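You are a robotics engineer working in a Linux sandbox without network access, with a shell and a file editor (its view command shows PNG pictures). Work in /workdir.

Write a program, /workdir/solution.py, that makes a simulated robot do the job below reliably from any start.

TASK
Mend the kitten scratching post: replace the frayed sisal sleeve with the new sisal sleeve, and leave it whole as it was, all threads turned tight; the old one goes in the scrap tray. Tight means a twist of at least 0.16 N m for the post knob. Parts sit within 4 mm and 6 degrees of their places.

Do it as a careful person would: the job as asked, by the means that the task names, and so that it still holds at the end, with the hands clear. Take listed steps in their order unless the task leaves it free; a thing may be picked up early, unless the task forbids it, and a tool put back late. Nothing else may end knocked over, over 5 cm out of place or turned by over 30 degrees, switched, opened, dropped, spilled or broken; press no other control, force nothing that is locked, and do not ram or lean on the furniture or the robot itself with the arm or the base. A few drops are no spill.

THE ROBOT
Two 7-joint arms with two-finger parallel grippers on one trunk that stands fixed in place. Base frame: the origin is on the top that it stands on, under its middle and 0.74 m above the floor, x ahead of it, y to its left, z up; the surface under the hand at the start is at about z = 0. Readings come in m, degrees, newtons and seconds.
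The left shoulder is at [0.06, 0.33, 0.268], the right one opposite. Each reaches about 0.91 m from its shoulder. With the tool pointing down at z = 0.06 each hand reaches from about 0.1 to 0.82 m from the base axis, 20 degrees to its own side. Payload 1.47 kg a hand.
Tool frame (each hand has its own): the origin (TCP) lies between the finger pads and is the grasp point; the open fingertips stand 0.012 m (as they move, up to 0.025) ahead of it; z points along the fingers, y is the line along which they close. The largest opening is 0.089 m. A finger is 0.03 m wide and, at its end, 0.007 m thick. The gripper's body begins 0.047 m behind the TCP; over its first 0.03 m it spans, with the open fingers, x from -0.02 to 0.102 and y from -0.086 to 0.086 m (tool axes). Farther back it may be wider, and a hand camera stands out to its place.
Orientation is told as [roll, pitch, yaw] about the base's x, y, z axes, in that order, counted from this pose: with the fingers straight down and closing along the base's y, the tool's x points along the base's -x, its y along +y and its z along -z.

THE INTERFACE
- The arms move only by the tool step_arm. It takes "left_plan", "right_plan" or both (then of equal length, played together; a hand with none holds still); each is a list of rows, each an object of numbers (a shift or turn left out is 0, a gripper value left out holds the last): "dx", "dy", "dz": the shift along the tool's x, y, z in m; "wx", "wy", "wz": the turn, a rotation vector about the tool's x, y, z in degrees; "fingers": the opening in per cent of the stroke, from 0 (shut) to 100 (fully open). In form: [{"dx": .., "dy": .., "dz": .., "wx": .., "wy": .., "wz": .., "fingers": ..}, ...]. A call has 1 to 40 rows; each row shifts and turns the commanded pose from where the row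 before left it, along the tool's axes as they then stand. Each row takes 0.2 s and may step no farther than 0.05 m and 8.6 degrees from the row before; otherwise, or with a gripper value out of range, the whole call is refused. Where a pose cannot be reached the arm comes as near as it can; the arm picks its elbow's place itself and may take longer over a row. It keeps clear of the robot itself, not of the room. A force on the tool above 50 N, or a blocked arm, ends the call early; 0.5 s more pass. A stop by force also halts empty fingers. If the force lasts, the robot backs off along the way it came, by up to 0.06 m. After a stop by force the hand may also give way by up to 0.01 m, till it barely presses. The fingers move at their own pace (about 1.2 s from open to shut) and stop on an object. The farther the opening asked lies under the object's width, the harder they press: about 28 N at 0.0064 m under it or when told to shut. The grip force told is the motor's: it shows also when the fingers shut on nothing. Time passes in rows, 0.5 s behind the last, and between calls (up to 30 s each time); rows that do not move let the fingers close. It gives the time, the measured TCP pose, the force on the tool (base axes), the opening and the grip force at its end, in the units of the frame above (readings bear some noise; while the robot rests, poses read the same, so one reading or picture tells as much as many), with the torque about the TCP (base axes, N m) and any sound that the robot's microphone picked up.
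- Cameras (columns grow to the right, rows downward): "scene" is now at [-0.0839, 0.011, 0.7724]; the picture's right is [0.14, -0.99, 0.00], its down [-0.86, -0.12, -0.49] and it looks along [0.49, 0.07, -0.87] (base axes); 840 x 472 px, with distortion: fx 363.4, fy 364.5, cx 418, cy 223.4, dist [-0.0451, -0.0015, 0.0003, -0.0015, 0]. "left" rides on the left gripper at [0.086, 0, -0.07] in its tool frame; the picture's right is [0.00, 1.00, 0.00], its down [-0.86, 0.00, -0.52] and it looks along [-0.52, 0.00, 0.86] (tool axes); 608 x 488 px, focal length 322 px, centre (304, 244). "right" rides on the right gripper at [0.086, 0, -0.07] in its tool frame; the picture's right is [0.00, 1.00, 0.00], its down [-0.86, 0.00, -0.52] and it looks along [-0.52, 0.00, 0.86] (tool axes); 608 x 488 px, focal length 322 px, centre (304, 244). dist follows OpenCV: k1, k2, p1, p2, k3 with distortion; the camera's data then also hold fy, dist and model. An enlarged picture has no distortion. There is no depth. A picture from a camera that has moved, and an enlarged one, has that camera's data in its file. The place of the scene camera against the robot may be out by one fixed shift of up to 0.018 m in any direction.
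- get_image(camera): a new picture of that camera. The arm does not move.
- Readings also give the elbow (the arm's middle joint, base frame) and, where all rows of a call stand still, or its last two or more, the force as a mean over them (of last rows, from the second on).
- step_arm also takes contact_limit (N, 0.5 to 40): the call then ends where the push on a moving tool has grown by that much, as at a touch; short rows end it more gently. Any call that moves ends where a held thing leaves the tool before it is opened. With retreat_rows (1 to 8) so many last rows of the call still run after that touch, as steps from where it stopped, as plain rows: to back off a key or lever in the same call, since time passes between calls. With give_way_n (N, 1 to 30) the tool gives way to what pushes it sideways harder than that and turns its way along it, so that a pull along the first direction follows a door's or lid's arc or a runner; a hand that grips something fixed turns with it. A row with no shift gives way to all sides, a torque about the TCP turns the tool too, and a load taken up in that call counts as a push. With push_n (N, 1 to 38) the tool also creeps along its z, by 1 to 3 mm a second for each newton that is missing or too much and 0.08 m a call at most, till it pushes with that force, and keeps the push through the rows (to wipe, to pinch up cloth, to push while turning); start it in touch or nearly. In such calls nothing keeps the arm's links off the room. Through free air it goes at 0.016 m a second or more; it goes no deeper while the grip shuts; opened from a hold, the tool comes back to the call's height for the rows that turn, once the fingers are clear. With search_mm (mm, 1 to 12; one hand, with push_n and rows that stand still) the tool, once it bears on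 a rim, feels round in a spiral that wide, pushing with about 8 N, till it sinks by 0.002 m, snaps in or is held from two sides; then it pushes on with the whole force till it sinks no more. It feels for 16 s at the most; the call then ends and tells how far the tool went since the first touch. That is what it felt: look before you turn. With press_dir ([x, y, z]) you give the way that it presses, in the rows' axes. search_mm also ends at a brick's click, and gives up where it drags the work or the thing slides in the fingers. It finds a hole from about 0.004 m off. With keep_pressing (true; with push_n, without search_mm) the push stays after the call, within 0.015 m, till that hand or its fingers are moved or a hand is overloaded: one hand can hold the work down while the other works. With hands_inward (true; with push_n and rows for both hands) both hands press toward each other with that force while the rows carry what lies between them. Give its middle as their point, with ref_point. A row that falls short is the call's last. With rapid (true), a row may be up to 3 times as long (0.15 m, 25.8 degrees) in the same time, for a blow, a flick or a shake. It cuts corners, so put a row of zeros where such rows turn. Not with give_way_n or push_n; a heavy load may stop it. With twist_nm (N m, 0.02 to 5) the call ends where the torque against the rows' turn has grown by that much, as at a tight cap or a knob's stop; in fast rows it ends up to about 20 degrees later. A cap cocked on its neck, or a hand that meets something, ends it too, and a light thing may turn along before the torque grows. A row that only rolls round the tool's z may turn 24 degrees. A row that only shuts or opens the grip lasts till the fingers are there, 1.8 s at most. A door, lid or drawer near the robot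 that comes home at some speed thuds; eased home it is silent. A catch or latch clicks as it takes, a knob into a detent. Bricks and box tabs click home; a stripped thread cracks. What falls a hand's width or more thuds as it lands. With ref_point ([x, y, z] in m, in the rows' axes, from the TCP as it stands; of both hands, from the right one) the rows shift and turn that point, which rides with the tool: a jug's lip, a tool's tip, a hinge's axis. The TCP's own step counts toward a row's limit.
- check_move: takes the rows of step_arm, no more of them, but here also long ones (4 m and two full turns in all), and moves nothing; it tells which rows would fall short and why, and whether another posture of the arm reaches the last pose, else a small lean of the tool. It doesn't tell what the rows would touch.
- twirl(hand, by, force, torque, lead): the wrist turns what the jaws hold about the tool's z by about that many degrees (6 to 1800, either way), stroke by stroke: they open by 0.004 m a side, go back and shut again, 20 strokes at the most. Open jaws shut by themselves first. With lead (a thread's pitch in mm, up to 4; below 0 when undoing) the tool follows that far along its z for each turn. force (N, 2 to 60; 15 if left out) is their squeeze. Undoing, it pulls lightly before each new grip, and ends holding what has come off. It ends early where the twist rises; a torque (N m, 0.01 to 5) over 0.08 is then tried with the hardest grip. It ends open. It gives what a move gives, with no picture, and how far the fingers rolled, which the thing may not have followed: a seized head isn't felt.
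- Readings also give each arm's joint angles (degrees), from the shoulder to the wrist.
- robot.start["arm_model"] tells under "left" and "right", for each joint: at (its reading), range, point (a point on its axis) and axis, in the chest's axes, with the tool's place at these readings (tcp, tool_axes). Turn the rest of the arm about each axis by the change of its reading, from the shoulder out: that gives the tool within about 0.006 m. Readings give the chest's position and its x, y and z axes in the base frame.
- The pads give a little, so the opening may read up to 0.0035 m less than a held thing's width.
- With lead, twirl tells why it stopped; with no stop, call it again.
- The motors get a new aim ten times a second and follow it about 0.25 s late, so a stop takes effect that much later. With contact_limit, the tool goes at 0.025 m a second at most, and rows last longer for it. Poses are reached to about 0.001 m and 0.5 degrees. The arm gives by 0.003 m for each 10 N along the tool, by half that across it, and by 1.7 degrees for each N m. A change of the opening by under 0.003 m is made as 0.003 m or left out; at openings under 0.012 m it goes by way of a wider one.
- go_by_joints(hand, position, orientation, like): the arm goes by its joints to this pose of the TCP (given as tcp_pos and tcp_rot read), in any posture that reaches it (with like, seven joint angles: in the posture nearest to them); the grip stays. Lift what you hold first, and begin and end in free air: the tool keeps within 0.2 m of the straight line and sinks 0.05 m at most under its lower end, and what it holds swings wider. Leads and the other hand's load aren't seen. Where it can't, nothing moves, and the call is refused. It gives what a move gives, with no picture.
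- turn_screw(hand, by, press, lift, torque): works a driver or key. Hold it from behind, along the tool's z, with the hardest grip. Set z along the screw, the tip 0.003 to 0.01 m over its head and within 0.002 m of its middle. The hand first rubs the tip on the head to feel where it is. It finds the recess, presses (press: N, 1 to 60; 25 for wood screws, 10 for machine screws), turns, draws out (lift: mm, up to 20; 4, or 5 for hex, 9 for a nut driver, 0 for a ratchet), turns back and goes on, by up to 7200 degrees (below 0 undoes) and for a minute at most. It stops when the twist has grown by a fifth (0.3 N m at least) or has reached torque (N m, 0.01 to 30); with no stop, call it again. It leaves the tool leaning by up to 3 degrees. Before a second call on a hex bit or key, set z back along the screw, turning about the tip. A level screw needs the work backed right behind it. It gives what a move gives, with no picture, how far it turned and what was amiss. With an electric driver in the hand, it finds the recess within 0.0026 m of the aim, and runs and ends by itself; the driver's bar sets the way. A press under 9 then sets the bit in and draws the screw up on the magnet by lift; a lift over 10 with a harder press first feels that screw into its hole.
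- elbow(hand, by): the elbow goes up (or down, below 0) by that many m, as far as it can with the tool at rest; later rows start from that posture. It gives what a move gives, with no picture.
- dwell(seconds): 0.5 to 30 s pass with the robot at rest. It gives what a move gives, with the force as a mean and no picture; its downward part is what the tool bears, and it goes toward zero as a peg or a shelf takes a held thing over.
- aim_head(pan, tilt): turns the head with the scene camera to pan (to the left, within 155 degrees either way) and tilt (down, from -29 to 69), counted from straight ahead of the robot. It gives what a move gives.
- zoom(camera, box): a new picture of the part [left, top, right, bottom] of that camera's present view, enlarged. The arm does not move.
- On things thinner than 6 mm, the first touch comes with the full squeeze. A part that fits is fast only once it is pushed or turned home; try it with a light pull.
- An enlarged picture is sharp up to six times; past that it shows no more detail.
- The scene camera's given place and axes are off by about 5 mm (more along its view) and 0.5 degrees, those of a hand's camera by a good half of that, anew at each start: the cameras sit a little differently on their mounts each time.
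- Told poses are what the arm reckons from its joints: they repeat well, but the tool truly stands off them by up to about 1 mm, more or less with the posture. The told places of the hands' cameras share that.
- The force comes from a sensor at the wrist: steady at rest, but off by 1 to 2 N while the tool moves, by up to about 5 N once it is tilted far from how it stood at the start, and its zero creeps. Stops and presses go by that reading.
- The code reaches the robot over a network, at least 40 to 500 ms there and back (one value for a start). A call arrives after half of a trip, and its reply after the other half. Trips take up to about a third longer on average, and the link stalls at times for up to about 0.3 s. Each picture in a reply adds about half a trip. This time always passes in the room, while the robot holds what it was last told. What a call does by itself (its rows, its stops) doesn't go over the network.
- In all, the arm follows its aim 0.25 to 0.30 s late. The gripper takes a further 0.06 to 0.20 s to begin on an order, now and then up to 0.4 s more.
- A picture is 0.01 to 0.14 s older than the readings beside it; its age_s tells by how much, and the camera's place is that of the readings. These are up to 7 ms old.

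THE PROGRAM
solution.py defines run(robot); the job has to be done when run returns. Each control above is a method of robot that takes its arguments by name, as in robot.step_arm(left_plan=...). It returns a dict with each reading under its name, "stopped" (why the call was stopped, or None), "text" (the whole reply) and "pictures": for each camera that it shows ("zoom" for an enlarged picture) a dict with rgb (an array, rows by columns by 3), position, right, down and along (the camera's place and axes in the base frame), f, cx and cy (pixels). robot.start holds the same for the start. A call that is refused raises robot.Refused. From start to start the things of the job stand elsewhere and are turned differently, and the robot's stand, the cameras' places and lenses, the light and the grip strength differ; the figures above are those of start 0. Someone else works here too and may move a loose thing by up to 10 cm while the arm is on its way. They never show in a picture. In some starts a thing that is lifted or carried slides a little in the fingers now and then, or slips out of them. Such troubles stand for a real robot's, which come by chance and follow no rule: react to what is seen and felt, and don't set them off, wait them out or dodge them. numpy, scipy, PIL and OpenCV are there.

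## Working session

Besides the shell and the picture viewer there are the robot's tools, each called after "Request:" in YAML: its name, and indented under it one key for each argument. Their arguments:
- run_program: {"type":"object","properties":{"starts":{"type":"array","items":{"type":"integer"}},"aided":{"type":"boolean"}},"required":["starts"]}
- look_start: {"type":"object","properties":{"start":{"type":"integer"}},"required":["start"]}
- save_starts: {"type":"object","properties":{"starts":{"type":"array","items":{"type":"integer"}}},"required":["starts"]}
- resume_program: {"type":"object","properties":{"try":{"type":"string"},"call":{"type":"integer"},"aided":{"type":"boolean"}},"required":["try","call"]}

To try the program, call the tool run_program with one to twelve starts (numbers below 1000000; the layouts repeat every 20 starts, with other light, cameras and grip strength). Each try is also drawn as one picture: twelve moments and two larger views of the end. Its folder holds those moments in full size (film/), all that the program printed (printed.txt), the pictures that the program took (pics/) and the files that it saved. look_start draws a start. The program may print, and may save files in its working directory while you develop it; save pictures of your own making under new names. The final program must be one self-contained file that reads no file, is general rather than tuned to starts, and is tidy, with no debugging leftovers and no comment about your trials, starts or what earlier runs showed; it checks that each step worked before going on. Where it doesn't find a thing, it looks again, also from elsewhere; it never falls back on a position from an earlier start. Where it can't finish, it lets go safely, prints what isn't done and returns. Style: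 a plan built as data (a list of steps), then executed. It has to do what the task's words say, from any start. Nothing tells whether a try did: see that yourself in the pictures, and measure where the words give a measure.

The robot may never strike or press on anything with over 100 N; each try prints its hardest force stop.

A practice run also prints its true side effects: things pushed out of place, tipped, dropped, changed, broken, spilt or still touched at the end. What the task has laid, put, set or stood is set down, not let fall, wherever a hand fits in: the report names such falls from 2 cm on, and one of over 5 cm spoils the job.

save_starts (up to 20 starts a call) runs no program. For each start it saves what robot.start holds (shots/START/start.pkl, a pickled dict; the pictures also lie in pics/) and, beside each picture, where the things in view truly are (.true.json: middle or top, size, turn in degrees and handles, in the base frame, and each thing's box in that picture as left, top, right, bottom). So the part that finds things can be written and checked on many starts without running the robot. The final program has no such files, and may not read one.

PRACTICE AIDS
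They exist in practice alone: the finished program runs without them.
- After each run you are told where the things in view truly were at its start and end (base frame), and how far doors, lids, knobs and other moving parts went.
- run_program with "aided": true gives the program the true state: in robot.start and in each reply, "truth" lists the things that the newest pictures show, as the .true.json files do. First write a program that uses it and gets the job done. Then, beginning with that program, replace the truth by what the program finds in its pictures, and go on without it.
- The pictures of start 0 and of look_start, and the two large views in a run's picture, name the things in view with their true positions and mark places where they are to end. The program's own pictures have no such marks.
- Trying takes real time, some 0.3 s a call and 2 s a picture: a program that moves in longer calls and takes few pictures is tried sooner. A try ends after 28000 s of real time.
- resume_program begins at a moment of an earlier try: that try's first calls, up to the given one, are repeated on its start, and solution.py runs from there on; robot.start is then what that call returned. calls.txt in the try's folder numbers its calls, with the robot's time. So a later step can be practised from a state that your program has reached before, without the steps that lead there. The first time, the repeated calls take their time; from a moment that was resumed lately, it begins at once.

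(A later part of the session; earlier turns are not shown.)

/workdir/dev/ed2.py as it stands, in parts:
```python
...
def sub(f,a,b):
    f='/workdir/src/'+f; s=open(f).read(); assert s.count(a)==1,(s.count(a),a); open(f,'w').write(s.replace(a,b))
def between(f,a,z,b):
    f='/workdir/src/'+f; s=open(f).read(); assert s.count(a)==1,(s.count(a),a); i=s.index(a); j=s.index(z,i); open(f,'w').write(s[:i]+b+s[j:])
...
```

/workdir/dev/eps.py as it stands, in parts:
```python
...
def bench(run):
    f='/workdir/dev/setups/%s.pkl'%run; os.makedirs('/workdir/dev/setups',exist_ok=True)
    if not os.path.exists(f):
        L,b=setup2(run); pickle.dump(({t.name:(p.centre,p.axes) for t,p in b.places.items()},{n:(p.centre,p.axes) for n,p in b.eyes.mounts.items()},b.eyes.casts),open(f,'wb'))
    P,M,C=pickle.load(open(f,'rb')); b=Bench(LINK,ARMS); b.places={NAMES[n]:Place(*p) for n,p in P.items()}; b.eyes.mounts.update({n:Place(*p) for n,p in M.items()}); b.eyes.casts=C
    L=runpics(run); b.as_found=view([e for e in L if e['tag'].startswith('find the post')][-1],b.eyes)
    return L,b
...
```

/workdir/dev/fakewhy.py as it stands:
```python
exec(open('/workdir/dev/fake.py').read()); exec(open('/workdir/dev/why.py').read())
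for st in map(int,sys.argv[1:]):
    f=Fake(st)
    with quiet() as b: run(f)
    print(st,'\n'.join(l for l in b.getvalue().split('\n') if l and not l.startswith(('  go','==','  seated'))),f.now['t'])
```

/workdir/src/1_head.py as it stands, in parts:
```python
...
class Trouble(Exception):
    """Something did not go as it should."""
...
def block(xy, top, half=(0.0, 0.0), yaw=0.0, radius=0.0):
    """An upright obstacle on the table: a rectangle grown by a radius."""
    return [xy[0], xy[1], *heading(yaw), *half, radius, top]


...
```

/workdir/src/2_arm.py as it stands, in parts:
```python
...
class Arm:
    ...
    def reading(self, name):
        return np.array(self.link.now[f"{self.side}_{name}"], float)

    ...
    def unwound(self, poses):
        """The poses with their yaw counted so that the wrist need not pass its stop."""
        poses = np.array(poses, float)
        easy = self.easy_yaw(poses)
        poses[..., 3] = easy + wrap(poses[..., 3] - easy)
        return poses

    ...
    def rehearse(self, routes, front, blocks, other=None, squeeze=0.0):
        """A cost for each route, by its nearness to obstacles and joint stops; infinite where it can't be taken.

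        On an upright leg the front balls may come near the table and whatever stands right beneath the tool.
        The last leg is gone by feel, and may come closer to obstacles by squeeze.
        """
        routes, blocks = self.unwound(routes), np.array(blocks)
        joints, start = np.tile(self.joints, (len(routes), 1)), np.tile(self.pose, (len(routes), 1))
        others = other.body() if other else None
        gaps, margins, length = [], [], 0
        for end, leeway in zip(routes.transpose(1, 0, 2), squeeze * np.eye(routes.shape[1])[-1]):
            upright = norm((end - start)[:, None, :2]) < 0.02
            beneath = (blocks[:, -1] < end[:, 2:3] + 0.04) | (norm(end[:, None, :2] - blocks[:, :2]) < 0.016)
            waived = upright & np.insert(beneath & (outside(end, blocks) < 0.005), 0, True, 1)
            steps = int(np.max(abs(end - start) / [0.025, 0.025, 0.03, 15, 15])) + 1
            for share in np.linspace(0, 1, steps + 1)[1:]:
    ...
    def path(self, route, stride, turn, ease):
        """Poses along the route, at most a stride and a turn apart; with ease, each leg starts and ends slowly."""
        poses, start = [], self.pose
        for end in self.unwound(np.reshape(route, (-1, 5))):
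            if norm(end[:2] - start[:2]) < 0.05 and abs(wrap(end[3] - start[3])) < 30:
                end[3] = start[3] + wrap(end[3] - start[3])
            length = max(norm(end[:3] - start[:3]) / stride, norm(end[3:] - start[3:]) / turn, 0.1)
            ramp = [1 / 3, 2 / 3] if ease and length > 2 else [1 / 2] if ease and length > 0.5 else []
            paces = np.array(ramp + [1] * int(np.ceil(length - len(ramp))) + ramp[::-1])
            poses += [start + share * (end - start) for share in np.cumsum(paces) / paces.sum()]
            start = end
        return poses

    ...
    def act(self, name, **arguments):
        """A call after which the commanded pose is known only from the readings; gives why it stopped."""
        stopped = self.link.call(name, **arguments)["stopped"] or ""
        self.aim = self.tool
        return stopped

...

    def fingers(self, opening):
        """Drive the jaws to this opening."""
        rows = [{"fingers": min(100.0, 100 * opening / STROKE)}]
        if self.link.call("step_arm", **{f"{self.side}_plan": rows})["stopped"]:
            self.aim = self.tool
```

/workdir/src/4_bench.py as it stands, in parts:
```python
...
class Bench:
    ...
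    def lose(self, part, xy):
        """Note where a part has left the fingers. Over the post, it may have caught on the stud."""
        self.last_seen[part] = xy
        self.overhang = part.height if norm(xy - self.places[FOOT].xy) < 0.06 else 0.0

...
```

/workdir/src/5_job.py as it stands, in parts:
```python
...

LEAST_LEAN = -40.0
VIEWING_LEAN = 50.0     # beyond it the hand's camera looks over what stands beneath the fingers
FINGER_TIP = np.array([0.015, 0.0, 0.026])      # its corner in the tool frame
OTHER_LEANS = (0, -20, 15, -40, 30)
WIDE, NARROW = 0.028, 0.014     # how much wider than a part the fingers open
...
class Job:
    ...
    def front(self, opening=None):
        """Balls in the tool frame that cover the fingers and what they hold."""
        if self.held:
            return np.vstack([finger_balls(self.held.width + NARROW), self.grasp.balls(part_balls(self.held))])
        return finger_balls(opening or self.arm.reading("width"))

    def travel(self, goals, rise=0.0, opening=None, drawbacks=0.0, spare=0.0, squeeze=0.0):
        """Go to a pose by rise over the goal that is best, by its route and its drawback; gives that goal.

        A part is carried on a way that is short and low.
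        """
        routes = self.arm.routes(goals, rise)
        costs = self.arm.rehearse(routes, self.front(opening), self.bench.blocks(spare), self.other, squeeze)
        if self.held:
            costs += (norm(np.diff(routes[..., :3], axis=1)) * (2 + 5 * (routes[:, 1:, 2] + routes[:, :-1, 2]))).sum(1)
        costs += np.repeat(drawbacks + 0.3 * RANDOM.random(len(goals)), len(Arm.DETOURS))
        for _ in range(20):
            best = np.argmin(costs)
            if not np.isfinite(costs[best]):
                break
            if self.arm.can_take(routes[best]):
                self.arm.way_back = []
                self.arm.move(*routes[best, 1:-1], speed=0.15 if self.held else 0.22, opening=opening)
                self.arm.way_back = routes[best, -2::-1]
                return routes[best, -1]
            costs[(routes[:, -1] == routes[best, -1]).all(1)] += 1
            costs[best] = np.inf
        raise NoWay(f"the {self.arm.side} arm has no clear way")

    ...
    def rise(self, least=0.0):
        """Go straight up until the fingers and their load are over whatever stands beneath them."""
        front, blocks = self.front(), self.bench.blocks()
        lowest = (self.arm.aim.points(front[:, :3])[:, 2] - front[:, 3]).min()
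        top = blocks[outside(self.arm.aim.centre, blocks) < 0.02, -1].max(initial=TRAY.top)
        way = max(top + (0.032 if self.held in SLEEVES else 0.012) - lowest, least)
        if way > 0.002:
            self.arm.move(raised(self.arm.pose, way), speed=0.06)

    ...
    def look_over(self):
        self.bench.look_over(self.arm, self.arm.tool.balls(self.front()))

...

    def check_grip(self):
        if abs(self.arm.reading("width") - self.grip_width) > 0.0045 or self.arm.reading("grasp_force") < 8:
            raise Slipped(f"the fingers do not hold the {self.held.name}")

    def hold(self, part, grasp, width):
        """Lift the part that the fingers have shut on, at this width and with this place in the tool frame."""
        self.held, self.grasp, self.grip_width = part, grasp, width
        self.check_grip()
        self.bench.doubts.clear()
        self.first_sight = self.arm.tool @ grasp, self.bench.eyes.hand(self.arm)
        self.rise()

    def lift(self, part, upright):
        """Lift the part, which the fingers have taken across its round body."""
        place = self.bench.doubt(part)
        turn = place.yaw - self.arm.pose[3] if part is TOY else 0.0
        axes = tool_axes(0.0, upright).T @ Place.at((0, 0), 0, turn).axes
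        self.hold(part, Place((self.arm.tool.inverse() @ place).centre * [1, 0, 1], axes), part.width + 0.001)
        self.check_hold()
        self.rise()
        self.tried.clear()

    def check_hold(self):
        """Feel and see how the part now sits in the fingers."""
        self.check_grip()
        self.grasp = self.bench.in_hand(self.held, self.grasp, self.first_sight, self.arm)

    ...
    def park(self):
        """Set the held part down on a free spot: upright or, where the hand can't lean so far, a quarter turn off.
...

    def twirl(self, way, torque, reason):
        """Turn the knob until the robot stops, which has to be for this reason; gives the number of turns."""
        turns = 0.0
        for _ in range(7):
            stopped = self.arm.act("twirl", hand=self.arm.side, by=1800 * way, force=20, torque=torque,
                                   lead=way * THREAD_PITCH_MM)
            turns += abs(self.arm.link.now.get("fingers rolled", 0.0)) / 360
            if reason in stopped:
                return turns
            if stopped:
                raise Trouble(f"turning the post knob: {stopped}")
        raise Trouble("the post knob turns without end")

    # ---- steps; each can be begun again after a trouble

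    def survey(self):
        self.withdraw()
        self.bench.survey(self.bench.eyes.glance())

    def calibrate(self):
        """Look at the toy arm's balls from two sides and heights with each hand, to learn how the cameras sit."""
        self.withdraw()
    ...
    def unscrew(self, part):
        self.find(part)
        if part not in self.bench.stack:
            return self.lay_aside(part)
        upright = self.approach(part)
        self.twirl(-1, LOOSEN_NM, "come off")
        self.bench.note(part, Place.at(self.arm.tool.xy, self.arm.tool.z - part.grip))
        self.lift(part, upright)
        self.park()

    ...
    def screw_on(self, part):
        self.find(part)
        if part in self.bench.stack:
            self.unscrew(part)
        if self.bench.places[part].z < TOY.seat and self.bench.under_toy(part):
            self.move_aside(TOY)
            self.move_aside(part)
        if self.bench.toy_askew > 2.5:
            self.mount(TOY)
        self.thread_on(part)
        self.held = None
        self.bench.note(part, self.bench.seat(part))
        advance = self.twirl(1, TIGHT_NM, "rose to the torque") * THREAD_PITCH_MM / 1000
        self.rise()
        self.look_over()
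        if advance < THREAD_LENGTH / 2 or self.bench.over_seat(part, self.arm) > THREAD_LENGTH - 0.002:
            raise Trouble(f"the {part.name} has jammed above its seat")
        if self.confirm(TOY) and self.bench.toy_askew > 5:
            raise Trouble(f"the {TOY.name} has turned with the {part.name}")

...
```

```bash
cd /workdir && cat src/4_bench.py
```

```text
# ---------------------------------------------------------------------------------------------- bench

ON_LEVEL = (0.003, 0.003, 0, 0, 0, 3)
ANY_WAY = (0.003, 0.003, 0.005, 6, 6, 4)
IN_JAWS = (0.0007, 0, 0.0007, 0, 1.5, 0)
LIKELY, SURE = 0.17, 0.3    # scores of a match
BETTER = 0.12               # by how much a match must beat the one at the expected place

# What to look for first, how far round (the toy arm, once that is found), in what steps and over what turn.
SURVEY = [(LEAFLET, 0.5, 0.02, 360), (TRAY, 0.5, 0.015, 180), (TOY, 0.4, 0.008, 180), (FOOT, 0.03, 0.006, 90),
          (BOARD, 0.06, 0.006, 180)]


def recheck(measure, place, guesses, freedom, axes=np.eye(3), finest=FINE):
    """The place, or one that grows from the guesses and scores clearly better; with its score."""
    score = measure(place[None], finest)[0]
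    other, other_score = locate(measure, guesses, freedom, axes, finest)
    print('  recheck %.2f %.2f' % (score, other_score), *np.round(1000 * (other.centre - place.centre) @ axes, 1), '|', *np.round(Rotation.from_matrix(other.axes @ place.axes.T).as_rotvec(degrees=True) @ axes, 1))  # DEV
    return (other, other_score) if other_score > max(score + BETTER, LIKELY) else (place, score)


def track(part, measure, place, slide):
    """A held part's place and its score, if it has not slid along its axis by more than this."""
    shifts, turns = np.linspace(-0.012, 0.012, 17), np.arange(-9, 10, 3) if part is TOY else [0]
    changes = grid(shifts, [0], shifts[abs(shifts) < slide + 0.001], [0], np.arange(-12, 13, 2), turns)
    freedom = (*IN_JAWS[:5], 1.5 * (part is TOY))
    return recheck(measure, place, moved(place, changes, place.axes), freedom, place.axes, FINEST)


def depth_of(part, places):
    """How far the whole part reaches under its middle."""
    depth = half_height(part, places.axis)
    if part is TOY:
        depth = np.maximum(depth, BALL.radius - (places.axes[..., 2, :] @ TOY_BALLS.T).min(-1))
    return depth


def sunk(part, places):
    """How deep the part would be in the table."""
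    return np.maximum(depth_of(part, places) - places.z - 0.002, 0)


def is_within(part, place, points):
    """Whether the points lie in the round body of a part at this place."""
    local = place.inverse().points(points)
    return (norm(local[:, :2]) < part.width / 2) & (abs(local[:, 2]) < part.height / 2)


class Bench:
    """What is known of where things are, and the looking that keeps it true."""

    def __init__(self, link, arms):
        self.arms, self.eyes = arms, Eyes(link, arms)
        self.places = {}
        self.last_seen = {}     # x and y of the parts whose place is not known
        self.doubts = []        # places at which a part was sought in vain
        self.overhang = 0.0     # how far over the stud a lost part may stand
        self.toy_turn = 0.0     # of the toy arm against the foot, as found
        self.as_found = None    # the scene camera's view before the work

    # ---- knowing

    @property
    def stack(self):
        """The parts that are on the rod."""
        return [thing for thing, place in self.places.items()
                if isinstance(thing, Part) and norm(place.xy - self.places[FOOT].xy) < ROD_RADIUS]

    def seat(self, part):
        foot = self.places[FOOT]
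        return Place.at(foot.xy, part.seat + part.height / 2, foot.yaw + self.toy_turn * (part is TOY))

    def note(self, part, place):
        self.places[part] = place

    def shift(self, slab, place):
        """Note a slab's new place; the foot takes along what is on its rod."""
        change = place @ self.places[slab].inverse()
        for part in self.stack * (slab is FOOT):
            self.note(part, change @ self.places[part])
        self.note(slab, place)

    def forget(self, part):
        place = self.places.pop(part)
        self.last_seen[part] = place.xy
        return place

    def doubt(self, part):
        self.doubts.append(self.places[part])
        return self.forget(part)

    def lose(self, part, xy):
        """Note where a part has left the fingers. Over the post, it may have caught on the stud."""
        self.last_seen[part] = xy
        self.overhang = part.height if norm(xy - self.places[FOOT].xy) < 0.06 else 0.0

    def is_over(self, part, slab, margin=0.0):
        plan = block(self.places[slab].xy, 0, slab.half, self.places[slab].yaw)
        return part in self.places and outside(self.places[part].centre, [plan])[0] < margin

    def lies_in_tray(self, part):
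        """Whether the part rests on the tray's floor."""
        return self.is_over(part, TRAY) and self.places[part].z < TRAY_FLOOR + part.width / 2 + 0.006

    def under_toy(self, part):
        """Whether the toy arm, on the post, is in the way of a hand that comes down on the part."""
        return TOY in self.stack and outside(self.places[part].centre, blocks_of(TOY, self.places[TOY])).min() < 0.035

    @property
    def toy_askew(self):
        """How far the toy arm is turned from the way it was found."""
        return abs(wrap(self.places[TOY].yaw - self.seat(TOY).yaw, 180)) if TOY in self.stack else 90.0

    @property
    def table(self):
        """The least and the greatest x and y of what stands on the table."""
        standing = np.vstack([corners(slab, self.places[slab])[:, :2] for slab in (BOARD, LEAFLET)]
                             + [arm.shoulder for arm in self.arms])
        return standing.min(0), standing.max(0)

    def blocks(self, spare=0.0):
        """All obstacles: the robot's mast and arm bases, the rod, the things, and any furniture beside the table.

        Tall ones are grown by spare.
        """
        blocks = [block((0, 0), 0.12, radius=0.06), block((-0.1, 0), 0.9, (0.09, 0.005), radius=0.03)]
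        blocks += [block(arm.shoulder, 0.33, radius=0.075) for arm in self.arms]
        if BOARD in self.places:
            (_, right), (_, left) = self.table
            blocks += [block((0, y), 0.2, (2.0, 0.5)) for y in (right - 0.76, left + 0.76)]
            blocks.append(block(self.places[FOOT].xy, STUD_TOP + self.overhang, radius=ROD_RADIUS + self.overhang / 4))
        blocks = np.array(blocks + [each for thing, place in self.places.items() for each in blocks_of(thing, place)])
        blocks[:, -2] += spare * np.minimum(blocks[:, -1] / 0.1, 1) ** 2
        return blocks

    def free_spots(self, part, turned=UNMOVED):
        """Rows [x, y, yaw, drawback] at which the part, turned this way at yaw 0, has room on the bare table.

        The best ones are near the post and away from the open ends of the tent-shaped leaflet.
        """
        (low, high), post = np.add(self.table, [[0.14, 0], [0, 0]]), self.places[FOOT].xy
        spots = grid(np.arange(low[0], high[0], 0.007), np.arange(low[1], high[1], 0.015), np.arange(0, 360, 30))
        balls, blocks = Place(np.zeros(3), turned.axes).balls(part_balls(part)), self.blocks()
        centres = Place.at(spots[:, :2], 0.0, spots[:, 2]).points(balls[:, :3])[..., :2]
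        gaps = outside(centres, blocks) - balls[:, 3, None]
        room, elbow_room = gaps.min((1, 2)), gaps[..., blocks[:, -1] > 0.12].min((1, 2))
        open_ends = self.places[LEAFLET].points(np.outer([1, -1], [LEAFLET.half[0], 0, 0]))[:, :2]
        wants = [0.015 - room, 0.08 - elbow_room, 0.22 - norm(spots[:, None, :2] - open_ends).min(1)]
        spots = np.column_stack([spots, norm(spots[:, :2] - post) + [5, 2, 1.5] @ np.maximum(wants, 0)])
        left = (room > 0.003) & (elbow_room > 0.05) & ((centres >= low) & (centres <= high)).all((1, 2))
        left &= norm(spots[:, :2] - self.last_seen.get(part, post)) > 0.07
        chosen = []
        while len(chosen) < 14 and left.any():
            apart = norm(spots[:, :2] - spots[left][np.argmin(spots[left, 3]), :2])
            chosen.append(spots[left & (apart == 0)])
            left &= apart > 0.07
        if not chosen:
            raise Trouble(f"there is no room for the {part.name}")
        return np.vstack(chosen)

    def floor(self, points):
        """The height of what a loose part would lie on at these points."""
        low, cell = points.reshape(-1, 2).min(0), 0.003
        index = np.round((points - low) / cell).astype(int)
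        cells = low + cell * np.stack(np.indices(index.reshape(-1, 2).max(0) + 1), -1)
        tray = self.places[TRAY]
        blocks = [blocks_of(thing, place) for thing, place in self.places.items() if thing is not LEAFLET]
        blocks = np.vstack([*blocks, block(tray.xy, TRAY_FLOOR, TRAY.half, tray.yaw)])
        blocks = blocks[blocks[:, -1] < 0.07]
        return ((outside(cells, blocks) < 0) * blocks[:, -1]).max(-1)[index[..., 0], index[..., 1]]

    def support(self, xy, way, length):
        """The heights and slopes at which straight things of these lengths and headings lie on the floor."""
        steps = length[:, None] * np.linspace(0.03, 0.47, 8 if length.max() > 0.1 else 4)
        ahead, behind = self.floor(xy[:, None] + np.multiply.outer([1, -1], steps[..., None] * heading(way)[:, None]))
        height, slope = np.full(len(xy), -1.0), np.zeros(len(xy))
        for i, j in np.ndindex(steps.shape[1], steps.shape[1]):
            pitch = (ahead[:, i] - behind[:, j]) / (steps[:, i] + steps[:, j])
            middle = behind[:, j] + pitch * steps[:, j]
            height, slope = np.where(middle > height, [middle, pitch], [height, slope])
        return height, slope

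    def resting_places(self, part, middle, reach):
        """Guesses at how the part has come to rest: flat or on its side, and leaning where the ground steps."""
        (low, high), shifts = np.add(self.table, [[-0.04, -0.21], [0.12, 0.21]]), np.arange(-reach, reach, 0.008)
        middle, long = np.clip(middle, low, high), part is TOY or part.height > 0.1
        rolls = (0, TOY_ON_SIDE, -TOY_ON_SIDE, 180) if part is TOY else (0, 90)
        spots = grid(middle[0] + shifts, middle[1] + shifts, np.arange(0, 180, 9 if long else 20), rolls)
        xy = spots[:, :2]
        spots = spots[(norm(xy - middle) < reach) & (norm(xy) > 0.06) & ((xy > low) & (xy < high)).all(1)]
        xy, yaw, roll = spots[:, :2], spots[:, 2], spots[:, 3]
        length, rolled = np.where(roll, part.height, part.width), Place.at((0, 0), 0, 90 * (part is TOY), roll)
        height, slope = self.support(xy, yaw + 90, np.maximum(length, TOY_LENGTH * (part is TOY)))
        z = height + np.hypot(1, slope) * depth_of(part, rolled)
        places = Place.at(xy, z, yaw, np.degrees(np.arctan(slope))) @ rolled
        return places[(height < 0.06) & (abs(slope) < 1.5) & ((places.tilt > 1) | (yaw == 0) | (part is TOY))]

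    def leaning_places(self, part, changed):
        """Guesses, drawn by lot, at how the part leans on something at the places that look changed."""
        (low, high), marks = np.add(self.table, [[-0.04, -0.1], [0.05, 0.1]]), skin(part)
        cells = grid(*map(np.arange, low, high, [0.008] * 2), np.arange(0.012, 0.05 + part.height / 2, 0.008))
        cells = Place.at(cells[:, :2], cells[:, 2])
        core = np.vstack([np.eye(3), -np.eye(3)]) * min(part.height, part.width) * 0.4
        cells = cells[np.argsort(-rate(lambda places: changed(places.points(core)), cells))[:8000]]
        turns = Rotation.from_quat(RANDOM.standard_normal((80 * len(cells.z), 4)))
        lots = Place(np.repeat(cells.centre, 80, 0), turns.as_matrix())
        lots = lots[abs(lots.z - half_height(part, lots.axis) - 0.02) < 0.025]
        return lots[np.argsort(-rate(lambda places: changed(places.points(marks)), lots))[:30000]]

    def places_on_rod(self, part):
        """Guesses at how the part has slid down the rod, and at how it has caught aslant on the stud."""
        xy, turns = self.places[FOOT].xy, np.arange(0, 180, 9) if part is TOY else [0]
        top = max([FOOT.top] + [other.seat + other.height for other in self.stack])
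        height, turn = grid(np.linspace(KNOB.seat, STUD_TOP, 5) if part is KNOB else [top], turns).T
        level = Place.at(xy, height + part.height / 2, turn)
        side, tilt, turn = grid(np.arange(0, 360, 30), [10, 20, 32], turns).T
        return level, Place.at(xy, ROD_TOP - 0.005, side, tilt) @ Place.at((0, 0), part.height / 2, turn - side)

    def lookouts(self, part):
        """Places from over which to look for the part."""
        (low, high), post = self.table, self.places[FOOT].xy
        near = self.last_seen.get(part, post) + 0.06 * heading([90, 270])
        return np.clip(np.vstack([near, post + 0.22 * heading([90, 270, 0, 180])]), low + [0.12, 0], high)

    # ---- looking

    def hide(self, views, spared, load=NO_BALLS):
        """Mark in these views what a hand's load and the known things, but for the spared ones, hide."""
        balls = [place.balls(cover(thing)) for thing, place in self.places.items() if thing not in spared]
        if FOOT in self.places and KNOB not in spared:
            balls.append(self.places[FOOT].balls(grid([0], [0], np.arange(0, ROD_TOP - FOOT.top, 0.01), [ROD_RADIUS])))
        for view in views:
            view.hide(np.vstack([load, *balls]))

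    def matcher(self, thing, views, within=None, load=NO_BALLS):
        """The thing's matcher in these views, without what is hidden and the places that other parts take up."""
        self.hide(views, (thing, within), load)
        match = matcher(thing, views)
        others = [part for part in self.places if isinstance(part, Part) and part not in (thing, within)]

        def measure(places, tolerance):
            taken = sum(is_within(part, self.places[part], places.centre) for part in others if isinstance(thing, Part))
            return match(places, tolerance) - taken

        return measure

    def survey(self, view):
        """Find the things of the job, save the new sleeve, in this view."""
        self.places, self.as_found = {}, view
        for thing, reach, step, period in SURVEY:
            xy = self.places[TOY].xy if TOY in self.places else (reach, 0.0)
            middle = Place.at(xy, TOY.seat + TOY.height / 2 if thing is TOY else thing.top)
            guesses = around(middle, reach, np.arange(0, period, 6), step)
            place, score = locate(self.matcher(thing, [view]), guesses, (step / 2, step / 2, 0, 0, 0, 3))
            print('  survey', thing.name, np.round(place.xy, 3), round(place.yaw, 1), round(score, 2))  # DEV
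            if score < LIKELY / 2:
                raise Trouble(f"the {thing.name} is not in sight")
            self.note(thing, place)
        self.toy_turn = wrap(self.places[TOY].yaw - self.places[FOOT].yaw)
        for part in (OLD, OAK, BRUSH, TOY, KNOB):
            self.note(part, self.seat(part))

    def calibrate(self, views):
        """Learn the post's exact place, and how the cameras sit, from the toy arm's balls and the foot."""
        toy, foot, sightings = self.places[TOY], self.places[FOOT], []
        for view in views:
            marks = [(BALL, point) for point in TOY_BALLS]
            for thing, point in marks + [(FOOT, np.array([0, 0, foot.z - toy.z]))] * (view.name == "scene"):
                measure = self.matcher(thing, [view], within=TOY)
                rough = Place(toy.points(point)[0], foot.axes)
                sight = np.linalg.svd((rough.centre - view.camera.centre)[None])[2].T
                aside = np.arange(-0.039, 0.04, 0.003)
                guesses = moved(rough, grid(aside[::4], aside, aside, [0], [0], [0]), sight)
                exact, score = locate(measure, guesses, (0.006, 0.002, 0.002, 0, 0, 0), sight, FINEST)
                if score > SURE:
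                    sightings.append((view, point, exact.centre))
        cameras = [view.name for view, _, _ in sightings]
        if cameras.count("scene") < 2 or len(cameras) - cameras.count("scene") < 4:
            raise Trouble("the toy arm's balls do not show clearly")
        toy = self.eyes.calibrate(toy, sightings)
        self.shift(FOOT, Place.at(toy.xy, foot.z, toy.yaw - self.toy_turn))
        grey = self.places[FOOT][None].points(skin(FOOT))
        for arm in self.arms:
            shown = [view.tones_at(grey) for view in views if view.name == arm.side]
            self.eyes.balance(arm.side, np.array([tone for tones, shows in shown for tone in tones[shows]]))
        for slab in (LEAFLET, TRAY, BOARD):
            self.note(slab, locate(self.matcher(slab, views), around(self.places[slab], 0.06, (-3, 0, 3)), ON_LEVEL)[0])
        foot, _ = refine(self.matcher(FOOT, views), self.places[FOOT], ON_LEVEL)
        self.toy_turn = wrap(toy.yaw - foot.yaw)
        self.shift(FOOT, Place.at(toy.xy, foot.z, foot.yaw))
        self.note(TOY, toy)

    def look_over(self, arm, load):
        """See whether the post, the tray or the leaflet has been moved."""
        views = [self.eyes.scene(), self.eyes.hand(arm)]
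        for slab in (LEAFLET, TRAY, FOOT):
            known = self.places[slab]
            measures = [self.matcher(slab, [view], load=load) for view in views[:1 if slab is LEAFLET else 2]]
            staying = max(measure(known[None], FINE)[0] for measure in measures)
            guesses = around(known, 0.12, np.arange(-30, 31, 6), 0.008)
            place, score = best_of(locate(measure, guesses, ON_LEVEL) for measure in measures)
            print('  over', slab.name, '%.2f %.2f' % (staying, score), *np.round(1000 * (place.xy - known.xy), 1), round(wrap(place.yaw - known.yaw), 1), 'MOVED' * int(score > max(staying + BETTER, SURE) and norm(place.xy - known.xy) > .03 * norm(arm.aim.xy - known.xy)))  # DEV
            unsure = 0.02 if slab is LEAFLET else 0.03 * norm(arm.aim.xy - known.xy)
            if score > max(staying + BETTER, SURE) and norm(place.xy - known.xy) > unsure:
                self.shift(slab, place)

    def settle(self, part, measure, guesses):
        """The part's place and its score. It rests as one of the guesses does, unless the ground is uneven."""
        place, score = locate(measure, guesses, ON_LEVEL)
        rim = (part.width / 2 + 0.003) * heading(np.arange(0, 360, 30))
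        even = np.ptp(self.floor(place.balls(part_balls(part))[:, None, :2] + rim)) == 0
        if even and score > SURE and abs(wrap(place.tilt, 90)) < 1:
            return place, score
        pivot = Place.at((0, 0), TOY_BALLS[0, 2])
        rolled = place @ pivot @ Place.at((0, 0), 0, 0, np.arange(0, 360, 10 if part is TOY else 360)) @ pivot.inverse()
        return recheck(lambda places, tolerance: measure(places, tolerance) - 20 * sunk(part, places),
                       place, rolled, ANY_WAY)

    def confirm(self, part, arm):
        """With the hand over the part, see where exactly that is by now; tells whether it is in sight."""
        known, view = self.forget(part), self.eyes.hand(arm)
        measure = self.matcher(part, [view])
        turns = [0] if known.tilt < 1 and part is not TOY else np.arange(-24, 25, 8)
        place, score = self.settle(part, measure, around(known, 0.015, turns))
        if score < SURE + BETTER:
            other, other_score = self.settle(part, measure, self.resting_places(part, known.xy, 0.13))
            if other_score > max(score + BETTER, SURE):
                place, score = other, other_score
        print('  confirm', part.name, round(score, 2), np.round(place.centre, 4), round(place.tilt), round(place.yaw, 1))  # DEV
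        self.note(part, knob_as_seen(place, view) if part is KNOB else place)
        if score < LIKELY:
            self.doubt(part)
        return part in self.places

    def stays(self, part, arm):
        """With the open fingers round the part, tell whether that is still in its place."""
        known = self.places[part]
        place, score = recheck(self.matcher(part, [self.eyes.hand(arm)]), known, around(known, 0.1), ON_LEVEL)
        if score > SURE and norm(np.cross(place.centre - known.centre, known.axis)) > 0.004:
            self.note(part, place)
        return self.places[part] is known

    def over_seat(self, part, arm):
        """How far over its seat a part on the rod is seen to be."""
        seat = self.seat(part)
        guesses = Place.at(seat.xy, seat.z + np.arange(-0.003, 0.016, 0.001))
        place, score = locate(self.matcher(part, [self.eyes.hand(arm)]), guesses, (0.0002, 0.0002, 0.001, 0, 0, 0))
        print('  over seat', round(score, 2), np.round(1000 * (place.centre - seat.centre), 1))  # DEV
        return place.z - seat.z

    def slid(self, part, place):
        """How far along its axis the scene camera sees a held sleeve to be from this place."""
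        guesses = moved(place, grid([0], [0], np.arange(-0.048, 0.02, 0.003), [0], [-8, 0, 8], [0]), place.axes)
        seen, score = locate(self.matcher(part, [self.eyes.closer(place.centre, 0.25)]), guesses,
                             (0.001, 0.002, 0.003, 0, 3, 0), place.axes)
        print('  slid %.2f' % score, *np.round(1000 * (place.inverse() @ seen).centre, 1))  # DEV
        return (place.inverse() @ seen).z if score > SURE else 0.0

    def in_hand(self, part, grasp, first_sight, arm):
        """The held part's place in the tool frame. First_sight is its place and the view when the jaws had shut.

        A sleeve's ribs all look alike to the hand's camera, so the scene camera checks on one that has moved.
        """
        expected, measure = arm.tool @ grasp, tracker(part, *first_sight, self.eyes.hand(arm))
        place, score = track(part, measure, expected, 0.012)
        if part in SLEEVES and (score < 0.5 or norm(place.centre - expected.centre) > 0.001):
            slide = self.slid(part, place)
            if abs(slide) > 0.008:
                place, _ = track(part, measure, place @ Place.at((0, 0), slide), 0.003)
        return arm.tool.inverse() @ place

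    def search(self, part, views, middle):
        """Look for the part on the rod and all round this middle; gives its likeliest place with its score.

        A part that has gone astray is likelier where the first view, the scene camera's, shows a change.
        """
        match, marks, astray = self.matcher(part, views), skin(part), part in self.last_seen
        changed = novelty(self.as_found, views[0])

        def measure(places, tolerance):
            doubts = sum((norm(places.centre - doubted.centre) < 0.02) & (abs(places.axis @ doubted.axis) > 0.9)
                         for doubted in self.doubts)
            off_rod = norm(places.xy - self.places[FOOT].xy) > 2 * ROD_RADIUS
            return match(places, tolerance) - BETTER * (doubts + astray * off_rod * (1 - changed(places.points(marks))))

        level, aslant = self.places_on_rod(part)
        place, score = best_of([self.settle(part, measure, self.resting_places(part, middle, 0.4)),
                                locate(measure, level, np.multiply(ON_LEVEL, 0.4))])
        if astray:
            place, score = recheck(measure, place, aslant, ANY_WAY)
            place, score = recheck(measure, place, self.leaning_places(part, changed), np.multiply(ANY_WAY, 1.5))
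        print('  search', part.name, round(score, 2), np.round(place.centre, 4), round(place.tilt), round(place.yaw, 1))  # DEV
        return place, score
```

```bash
cd /workdir; ls dev; cat dev/build.sh dev/marks.py dev/ed2.py
```

```text
aided_job.py
build.sh
c.sh
carry_test.py
common.py
droploop.py
droprun.py
drops.py
ed.py
ed2.py
eps.py
ev.sh
ev2.py
ev3.py
fake.py
fakeall.sh
fakewhy.py
final_031.py
keep.sh
kin0.py
lg.sh
lib0.py
ln.sh
marks.py
mont.py
mounts.pkl
nw.py
parks.py
r_eps.py
replay.py
setup_018_start11.pkl
setup_018_start19.pkl
setup_018_start4.pkl
setup_018_start7.pkl
setup_019_start21.pkl
setup_019_start23.pkl
setup_019_start25.pkl
setup_019_start27.pkl
setup_019_start28.pkl
setup_019_start30.pkl
setup_019_start32.pkl
setup_019_start33.pkl
setup_019_start34.pkl
setup_019_start36.pkl
setup_019_start37.pkl
setup_019_start38.pkl
setup_020_start0.pkl
setup_020_start12.pkl
setup_020_start14.pkl
setup_020_start19.pkl
setup_020_start3.pkl
setup_020_start4.pkl
setup_020_start7.pkl
setup_020_start9.pkl
setups
sh2.py
show.py
sm.sh
spy.py
src_021
src_022
src_029
src_old
st.sh
study.py
t1.py
topview.py
truth_bench.py
v_bench.py
v_calib.py
v_cast.py
v_colours.py
v_confirm.py
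v_eps.py
v_hand.py
v_reach.py
v_search2.py
v_survey.py
vlib.py
w_eps.py
why.py
#!/bin/bash
# build.sh final | dev [extra files] | raw files...
cd /workdir
m=$1; shift
if [ $m = final ]; then cat src/*.py | grep -v "# DEV$" > solution.py; exit; fi
if [ $m = dev ]; then cat src/*.py "$@" > solution.py; else cat "$@" > solution.py; fi
python3 -c "
import pickle; print('\n_STRIP=True\n_ARM_MODEL=',pickle.load(open('shots/0/start.pkl','rb'))['arm_model'])" >> solution.py
cat dev/spy.py >> solution.py; python3 -m py_compile solution.py

_att=attempt
def attempt(job,title,*a): print('==',title,job.arm.link.now['t']); SPY.tag=title; return _att(job,title,*a)
def _tagged(cls,name):
    f=getattr(cls,name)
    def g(s,*a,**k):
        old=SPY.tag; SPY.tag=name+(' '+a[0].name if a and hasattr(a[0],'name') else '')
        try: return f(s,*a,**k)
        finally: SPY.tag=old
    setattr(cls,name,g)
for _n in ('confirm','in_hand','search','look_over'): _tagged(Bench,_n)
for _n in ('find','lift','calibrate','survey'): _tagged(Job,_n)
_trv=Job.travel; _NW=[]
def _travel0(j,goals,rise=0.0,opening=None,drawbacks=0.0,spare=0.0,squeeze=0.0):
    import pickle
    d=dict(n=SPY.n,side=j.arm.side,now={a:b for a,b in j.arm.link.now.items() if a not in('pictures','truth')},aim=(j.arm.aim.centre,j.arm.aim.axes),goals=np.array(goals),rise=rise,front=j.front(opening),blocks=j.bench.blocks(spare),squeeze=squeeze,held=j.held and j.held.name)
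    try: return _trv(j,goals,rise,opening,drawbacks,spare,squeeze)
    except Trouble as t: d['trouble']=str(t); _NW.append(d); pickle.dump(_NW,open('noway.pkl','wb')); raise
Job.travel=_travel0
import re
def sub(f,a,b):
    f='/workdir/src/'+f; s=open(f).read(); assert s.count(a)==1,(s.count(a),a); open(f,'w').write(s.replace(a,b))
def between(f,a,z,b):
    f='/workdir/src/'+f; s=open(f).read(); assert s.count(a)==1,(s.count(a),a); i=s.index(a); j=s.index(z,i); open(f,'w').write(s[:i]+b+s[j:])
B,J,A='4_bench.py','5_job.py','2_arm.py'
```

```bash
cd /workdir && cp -r src dev/src_033 && cat > /tmp/e.py <<'EOF'
exec(open('/workdir/dev/ed2.py').read())
# 1 winding
sub(A,"routes, blocks = self.unwound(routes), np.array(blocks)\n        joints, start =","joints, start =")
sub(A,"for end in self.unwound(np.reshape(route, (-1, 5))):","for end in np.array(route, float).reshape(-1, 5):")
# 2 knob that binds
between(J,'    def twirl(self, way, torque, reason):','    # ---- steps;','''    def turn_knob(self, by, torque):
        lead = THREAD_PITCH_MM if by > 0 else -THREAD_PITCH_MM
        return self.arm.act("twirl", hand=self.arm.side, by=by, force=20, torque=torque, lead=lead)

    def twirl(self, way, torque, reason):
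        """Turn the knob until the robot stops, which has to be for this reason; gives the number of turns.

        A knob that binds while it is undone is eased half a turn the other way.
        """
        turns = 0.0
        for _ in range(7):
            stopped = self.turn_knob(1800 * way, torque)
            turns += abs(self.arm.link.now.get("fingers rolled", 0.0)) / 360
            if reason in stopped:
                return turns
            if BINDS in stopped:
                self.turn_knob(200, TIGHT_NM)
            elif stopped:
                raise Trouble(f"turning the post knob: {stopped}")
        raise Trouble("the post knob does not come to the end of its thread")

''')
sub(J,'self.twirl(-1, LOOSEN_NM, "come off")','self.twirl(-1, LOOSEN_NM, COMES_OFF)')
sub(J,'self.twirl(1, TIGHT_NM, "rose to the torque")','self.twirl(1, TIGHT_NM, BINDS)')
sub(J,'LEAST_LEAN = -40.0\n','BINDS, COMES_OFF = "rose to the torque", "come off"     # the robot\'s words for why a twirl ends\nLEAST_LEAN = -40.0\n')
# 3 sleeve may hang lower than known
sub(J,'''        A part is carried on a way that is short and low.
        """
        routes = self.arm.routes(goals, rise)
        costs = self.arm.rehearse(routes, self.front(opening), self.bench.blocks(spare), self.other, squeeze)
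''','''        A part is carried on a way that is short and low. A sleeve, which may hang lower than known, shuns the rod.
        """
        routes, blocks = self.arm.routes(goals, rise), self.bench.blocks(spare)
        if self.held in SLEEVES:
            blocks = np.vstack([blocks, block(self.bench.places[FOOT].xy, STUD_TOP + SAG, radius=self.held.radius)])
        costs = self.arm.rehearse(routes, self.front(opening), blocks, self.other, squeeze)
''')
sub(J,"way = max(top + (0.032 if self.held in SLEEVES else 0.012) - lowest, least)","way = max(top + (SAG + 0.008 if self.held in SLEEVES else 0.012) - lowest, least)")
sub(J,'OTHER_LEANS = (0,','SAG = 0.026             # how far a sleeve can slide down and yet be held\nOTHER_LEANS = (0,')
# 4 make_safe
sub(J,'''    def check_grip(self):
        if abs(self.arm.reading("width") - self.grip_width) > 0.0045 or self.arm.reading("grasp_force") < 8:
''','''    def check_grip(self, excess=STROKE):
        """Feel that the part is held; the opening may be wider than it should be by this excess."""
        if not -0.0045 < self.arm.reading("width") - self.grip_width < excess or self.arm.reading("grasp_force") < 8:
''')
sub(J,'''        self.held, self.grasp, self.grip_width = part, grasp, width
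        self.check_grip()
''','''        self.held, self.grasp, self.grip_width = part, grasp, width
        self.check_grip(0.0045)
''')
sub(J,'''                self.check_hold()
                self.park()
''','''                self.check_hold()
                self.look_over()
                self.park()
''')
sub(J,'''        if self.held:
            self.bench.lose(self.held, self.arm.aim.xy)
            self.held = None
        if self.arm.reading("width") < 0.06:
            self.arm.fingers(self.arm.reading("width") + 0.03)
''','''        if self.held or self.arm.reading("width") < 0.06:
            self.arm.fingers(self.arm.reading("width") + 0.03)
        if self.held:
            self.bench.lose(self.held, self.arm.aim.xy)
            self.held = None
''')
EOF
python3 /tmp/e.py && bash dev/build.sh final && python3 -m py_compile solution.py; cat dev/fakeall.sh; ls runs/031_start116; cat runs/031_start116/printed.txt; grep -n "blocked" -B6 -A3 runs/031_start116/calls.txt | cut -c1-330
```

```text
export OMP_NUM_THREADS=1; cd /workdir
(python3 dev/fakewhy.py 0 1 2 3 4 5 6 7 8 9 > /tmp/fa &  python3 dev/fakewhy.py 10 11 12 13 14 15 16 17 18 19 > /tmp/fb; wait); cat /tmp/fa /tmp/fb | sed 's/The scratching post is mended./ok/' | cut -c1-150 | paste -s -d'|'
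calls.txt
film
film.png
pics
printed.txt
solution.py
lay the toy arm aside: the left arm stopped in row 11 (left hand): the arm was blocked (forearm on something outside); the commanded pose is now the measured one
screw the post knob on tight: the toy arm has turned with the post knob
The scratching post is mended.
```

```bash
cd /workdir && cat > /tmp/e.py <<'EOF'
exec(open('/workdir/dev/ed2.py').read())
sub(J,'''    def check_grip(self, excess=STROKE):
        """Feel that the part is held; the opening may be wider than it should be by this excess."""
        if not -0.0045 < self.arm.reading("width") - self.grip_width < excess or self.arm.reading("grasp_force") < 8:
''','''    def check_grip(self):
        if self.arm.reading("width") < self.grip_width - 0.0045 or not self.arm.squeezes:
''')
sub(J,'''        self.held, self.grasp, self.grip_width = part, grasp, width
        self.check_grip(0.0045)
''','''        if self.arm.reading("width") > width + 0.0045:
            raise Trouble(f"the fingers do not shut squarely on the {part.name}")
        self.held, self.grasp, self.grip_width = part, grasp, width
        self.check_grip()
''')
sub(J,'''        if self.held or self.arm.reading("width") < 0.06:
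            self.arm.fingers(self.arm.reading("width") + 0.03)
        if self.held:
            self.bench.lose(self.held, self.arm.aim.xy)
            self.held = None
''','''        if self.held:
            self.bench.lose(self.held, self.arm.aim.xy)
            self.held = None
        if self.arm.squeezes or self.arm.reading("width") < 0.06:
            self.arm.fingers(self.arm.reading("width") + 0.03)
''')
sub(A,'''    def fingers(self, opening):''','''    @property
    def squeezes(self):
        return self.reading("grasp_force") >= 8

    def fingers(self, opening):''')
EOF
python3 /tmp/e.py && bash dev/build.sh final && python3 -m py_compile solution.py; sed -n 1,110p runs/031_start116/calls.txt | cut -c1-200 | tail -62
```

```text
49 152.6 s get_image
50 157.5 s step_arm
51 160.0 s step_arm
52 229.0 s twirl
53 292.3 s twirl
54 353.6 s twirl
55 353.7 s get_image
56 355.1 s step_arm
57 355.3 s get_image
58 365.1 s check_move
59 373.8 s step_arm
60 375.7 s step_arm
61 378.7 s step_arm
62 381.0 s step_arm
63 382.3 s step_arm
64 384.8 s step_arm
65 385.0 s get_image
66 389.4 s check_move
67 394.9 s step_arm
68 395.2 s check_move
69 399.7 s step_arm
70 399.9 s get_image
71 400.2 s get_image
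72 404.4 s get_image
73 406.6 s step_arm
74 409.7 s step_arm
75 411.2 s step_arm
76 411.4 s get_image
77 413.6 s step_arm
78 413.8 s get_image
79 421.4 s check_move
80 430.3 s step_arm
81 431.4 s step_arm
82 434.1 s step_arm
83 436.9 s step_arm
84 439.2 s step_arm
85 439.4 s get_image
86 448.8 s check_move
87 450.1 s step_arm
88 452.8 s step_arm
89 455.1 s step_arm
90 456.5 s step_arm
91 459.0 s step_arm
92 459.2 s get_image
93 460.1 s check_move
94 468.8 s step_arm
95 470.1 s step_arm
96 473.9 s check_move
97 479.2 s step_arm
98 479.4 s get_image
99 479.7 s get_image
100 484.7 s step_arm
101 489.0 s step_arm
102 490.7 s step_arm
103 490.9 s get_image
104 493.7 s step_arm
105 493.9 s get_image
106 501.2 s check_move
107 506.4 s step_arm
108 509.1 s step_arm
109 511.2 s step_arm
110 512.5 s step_arm
```

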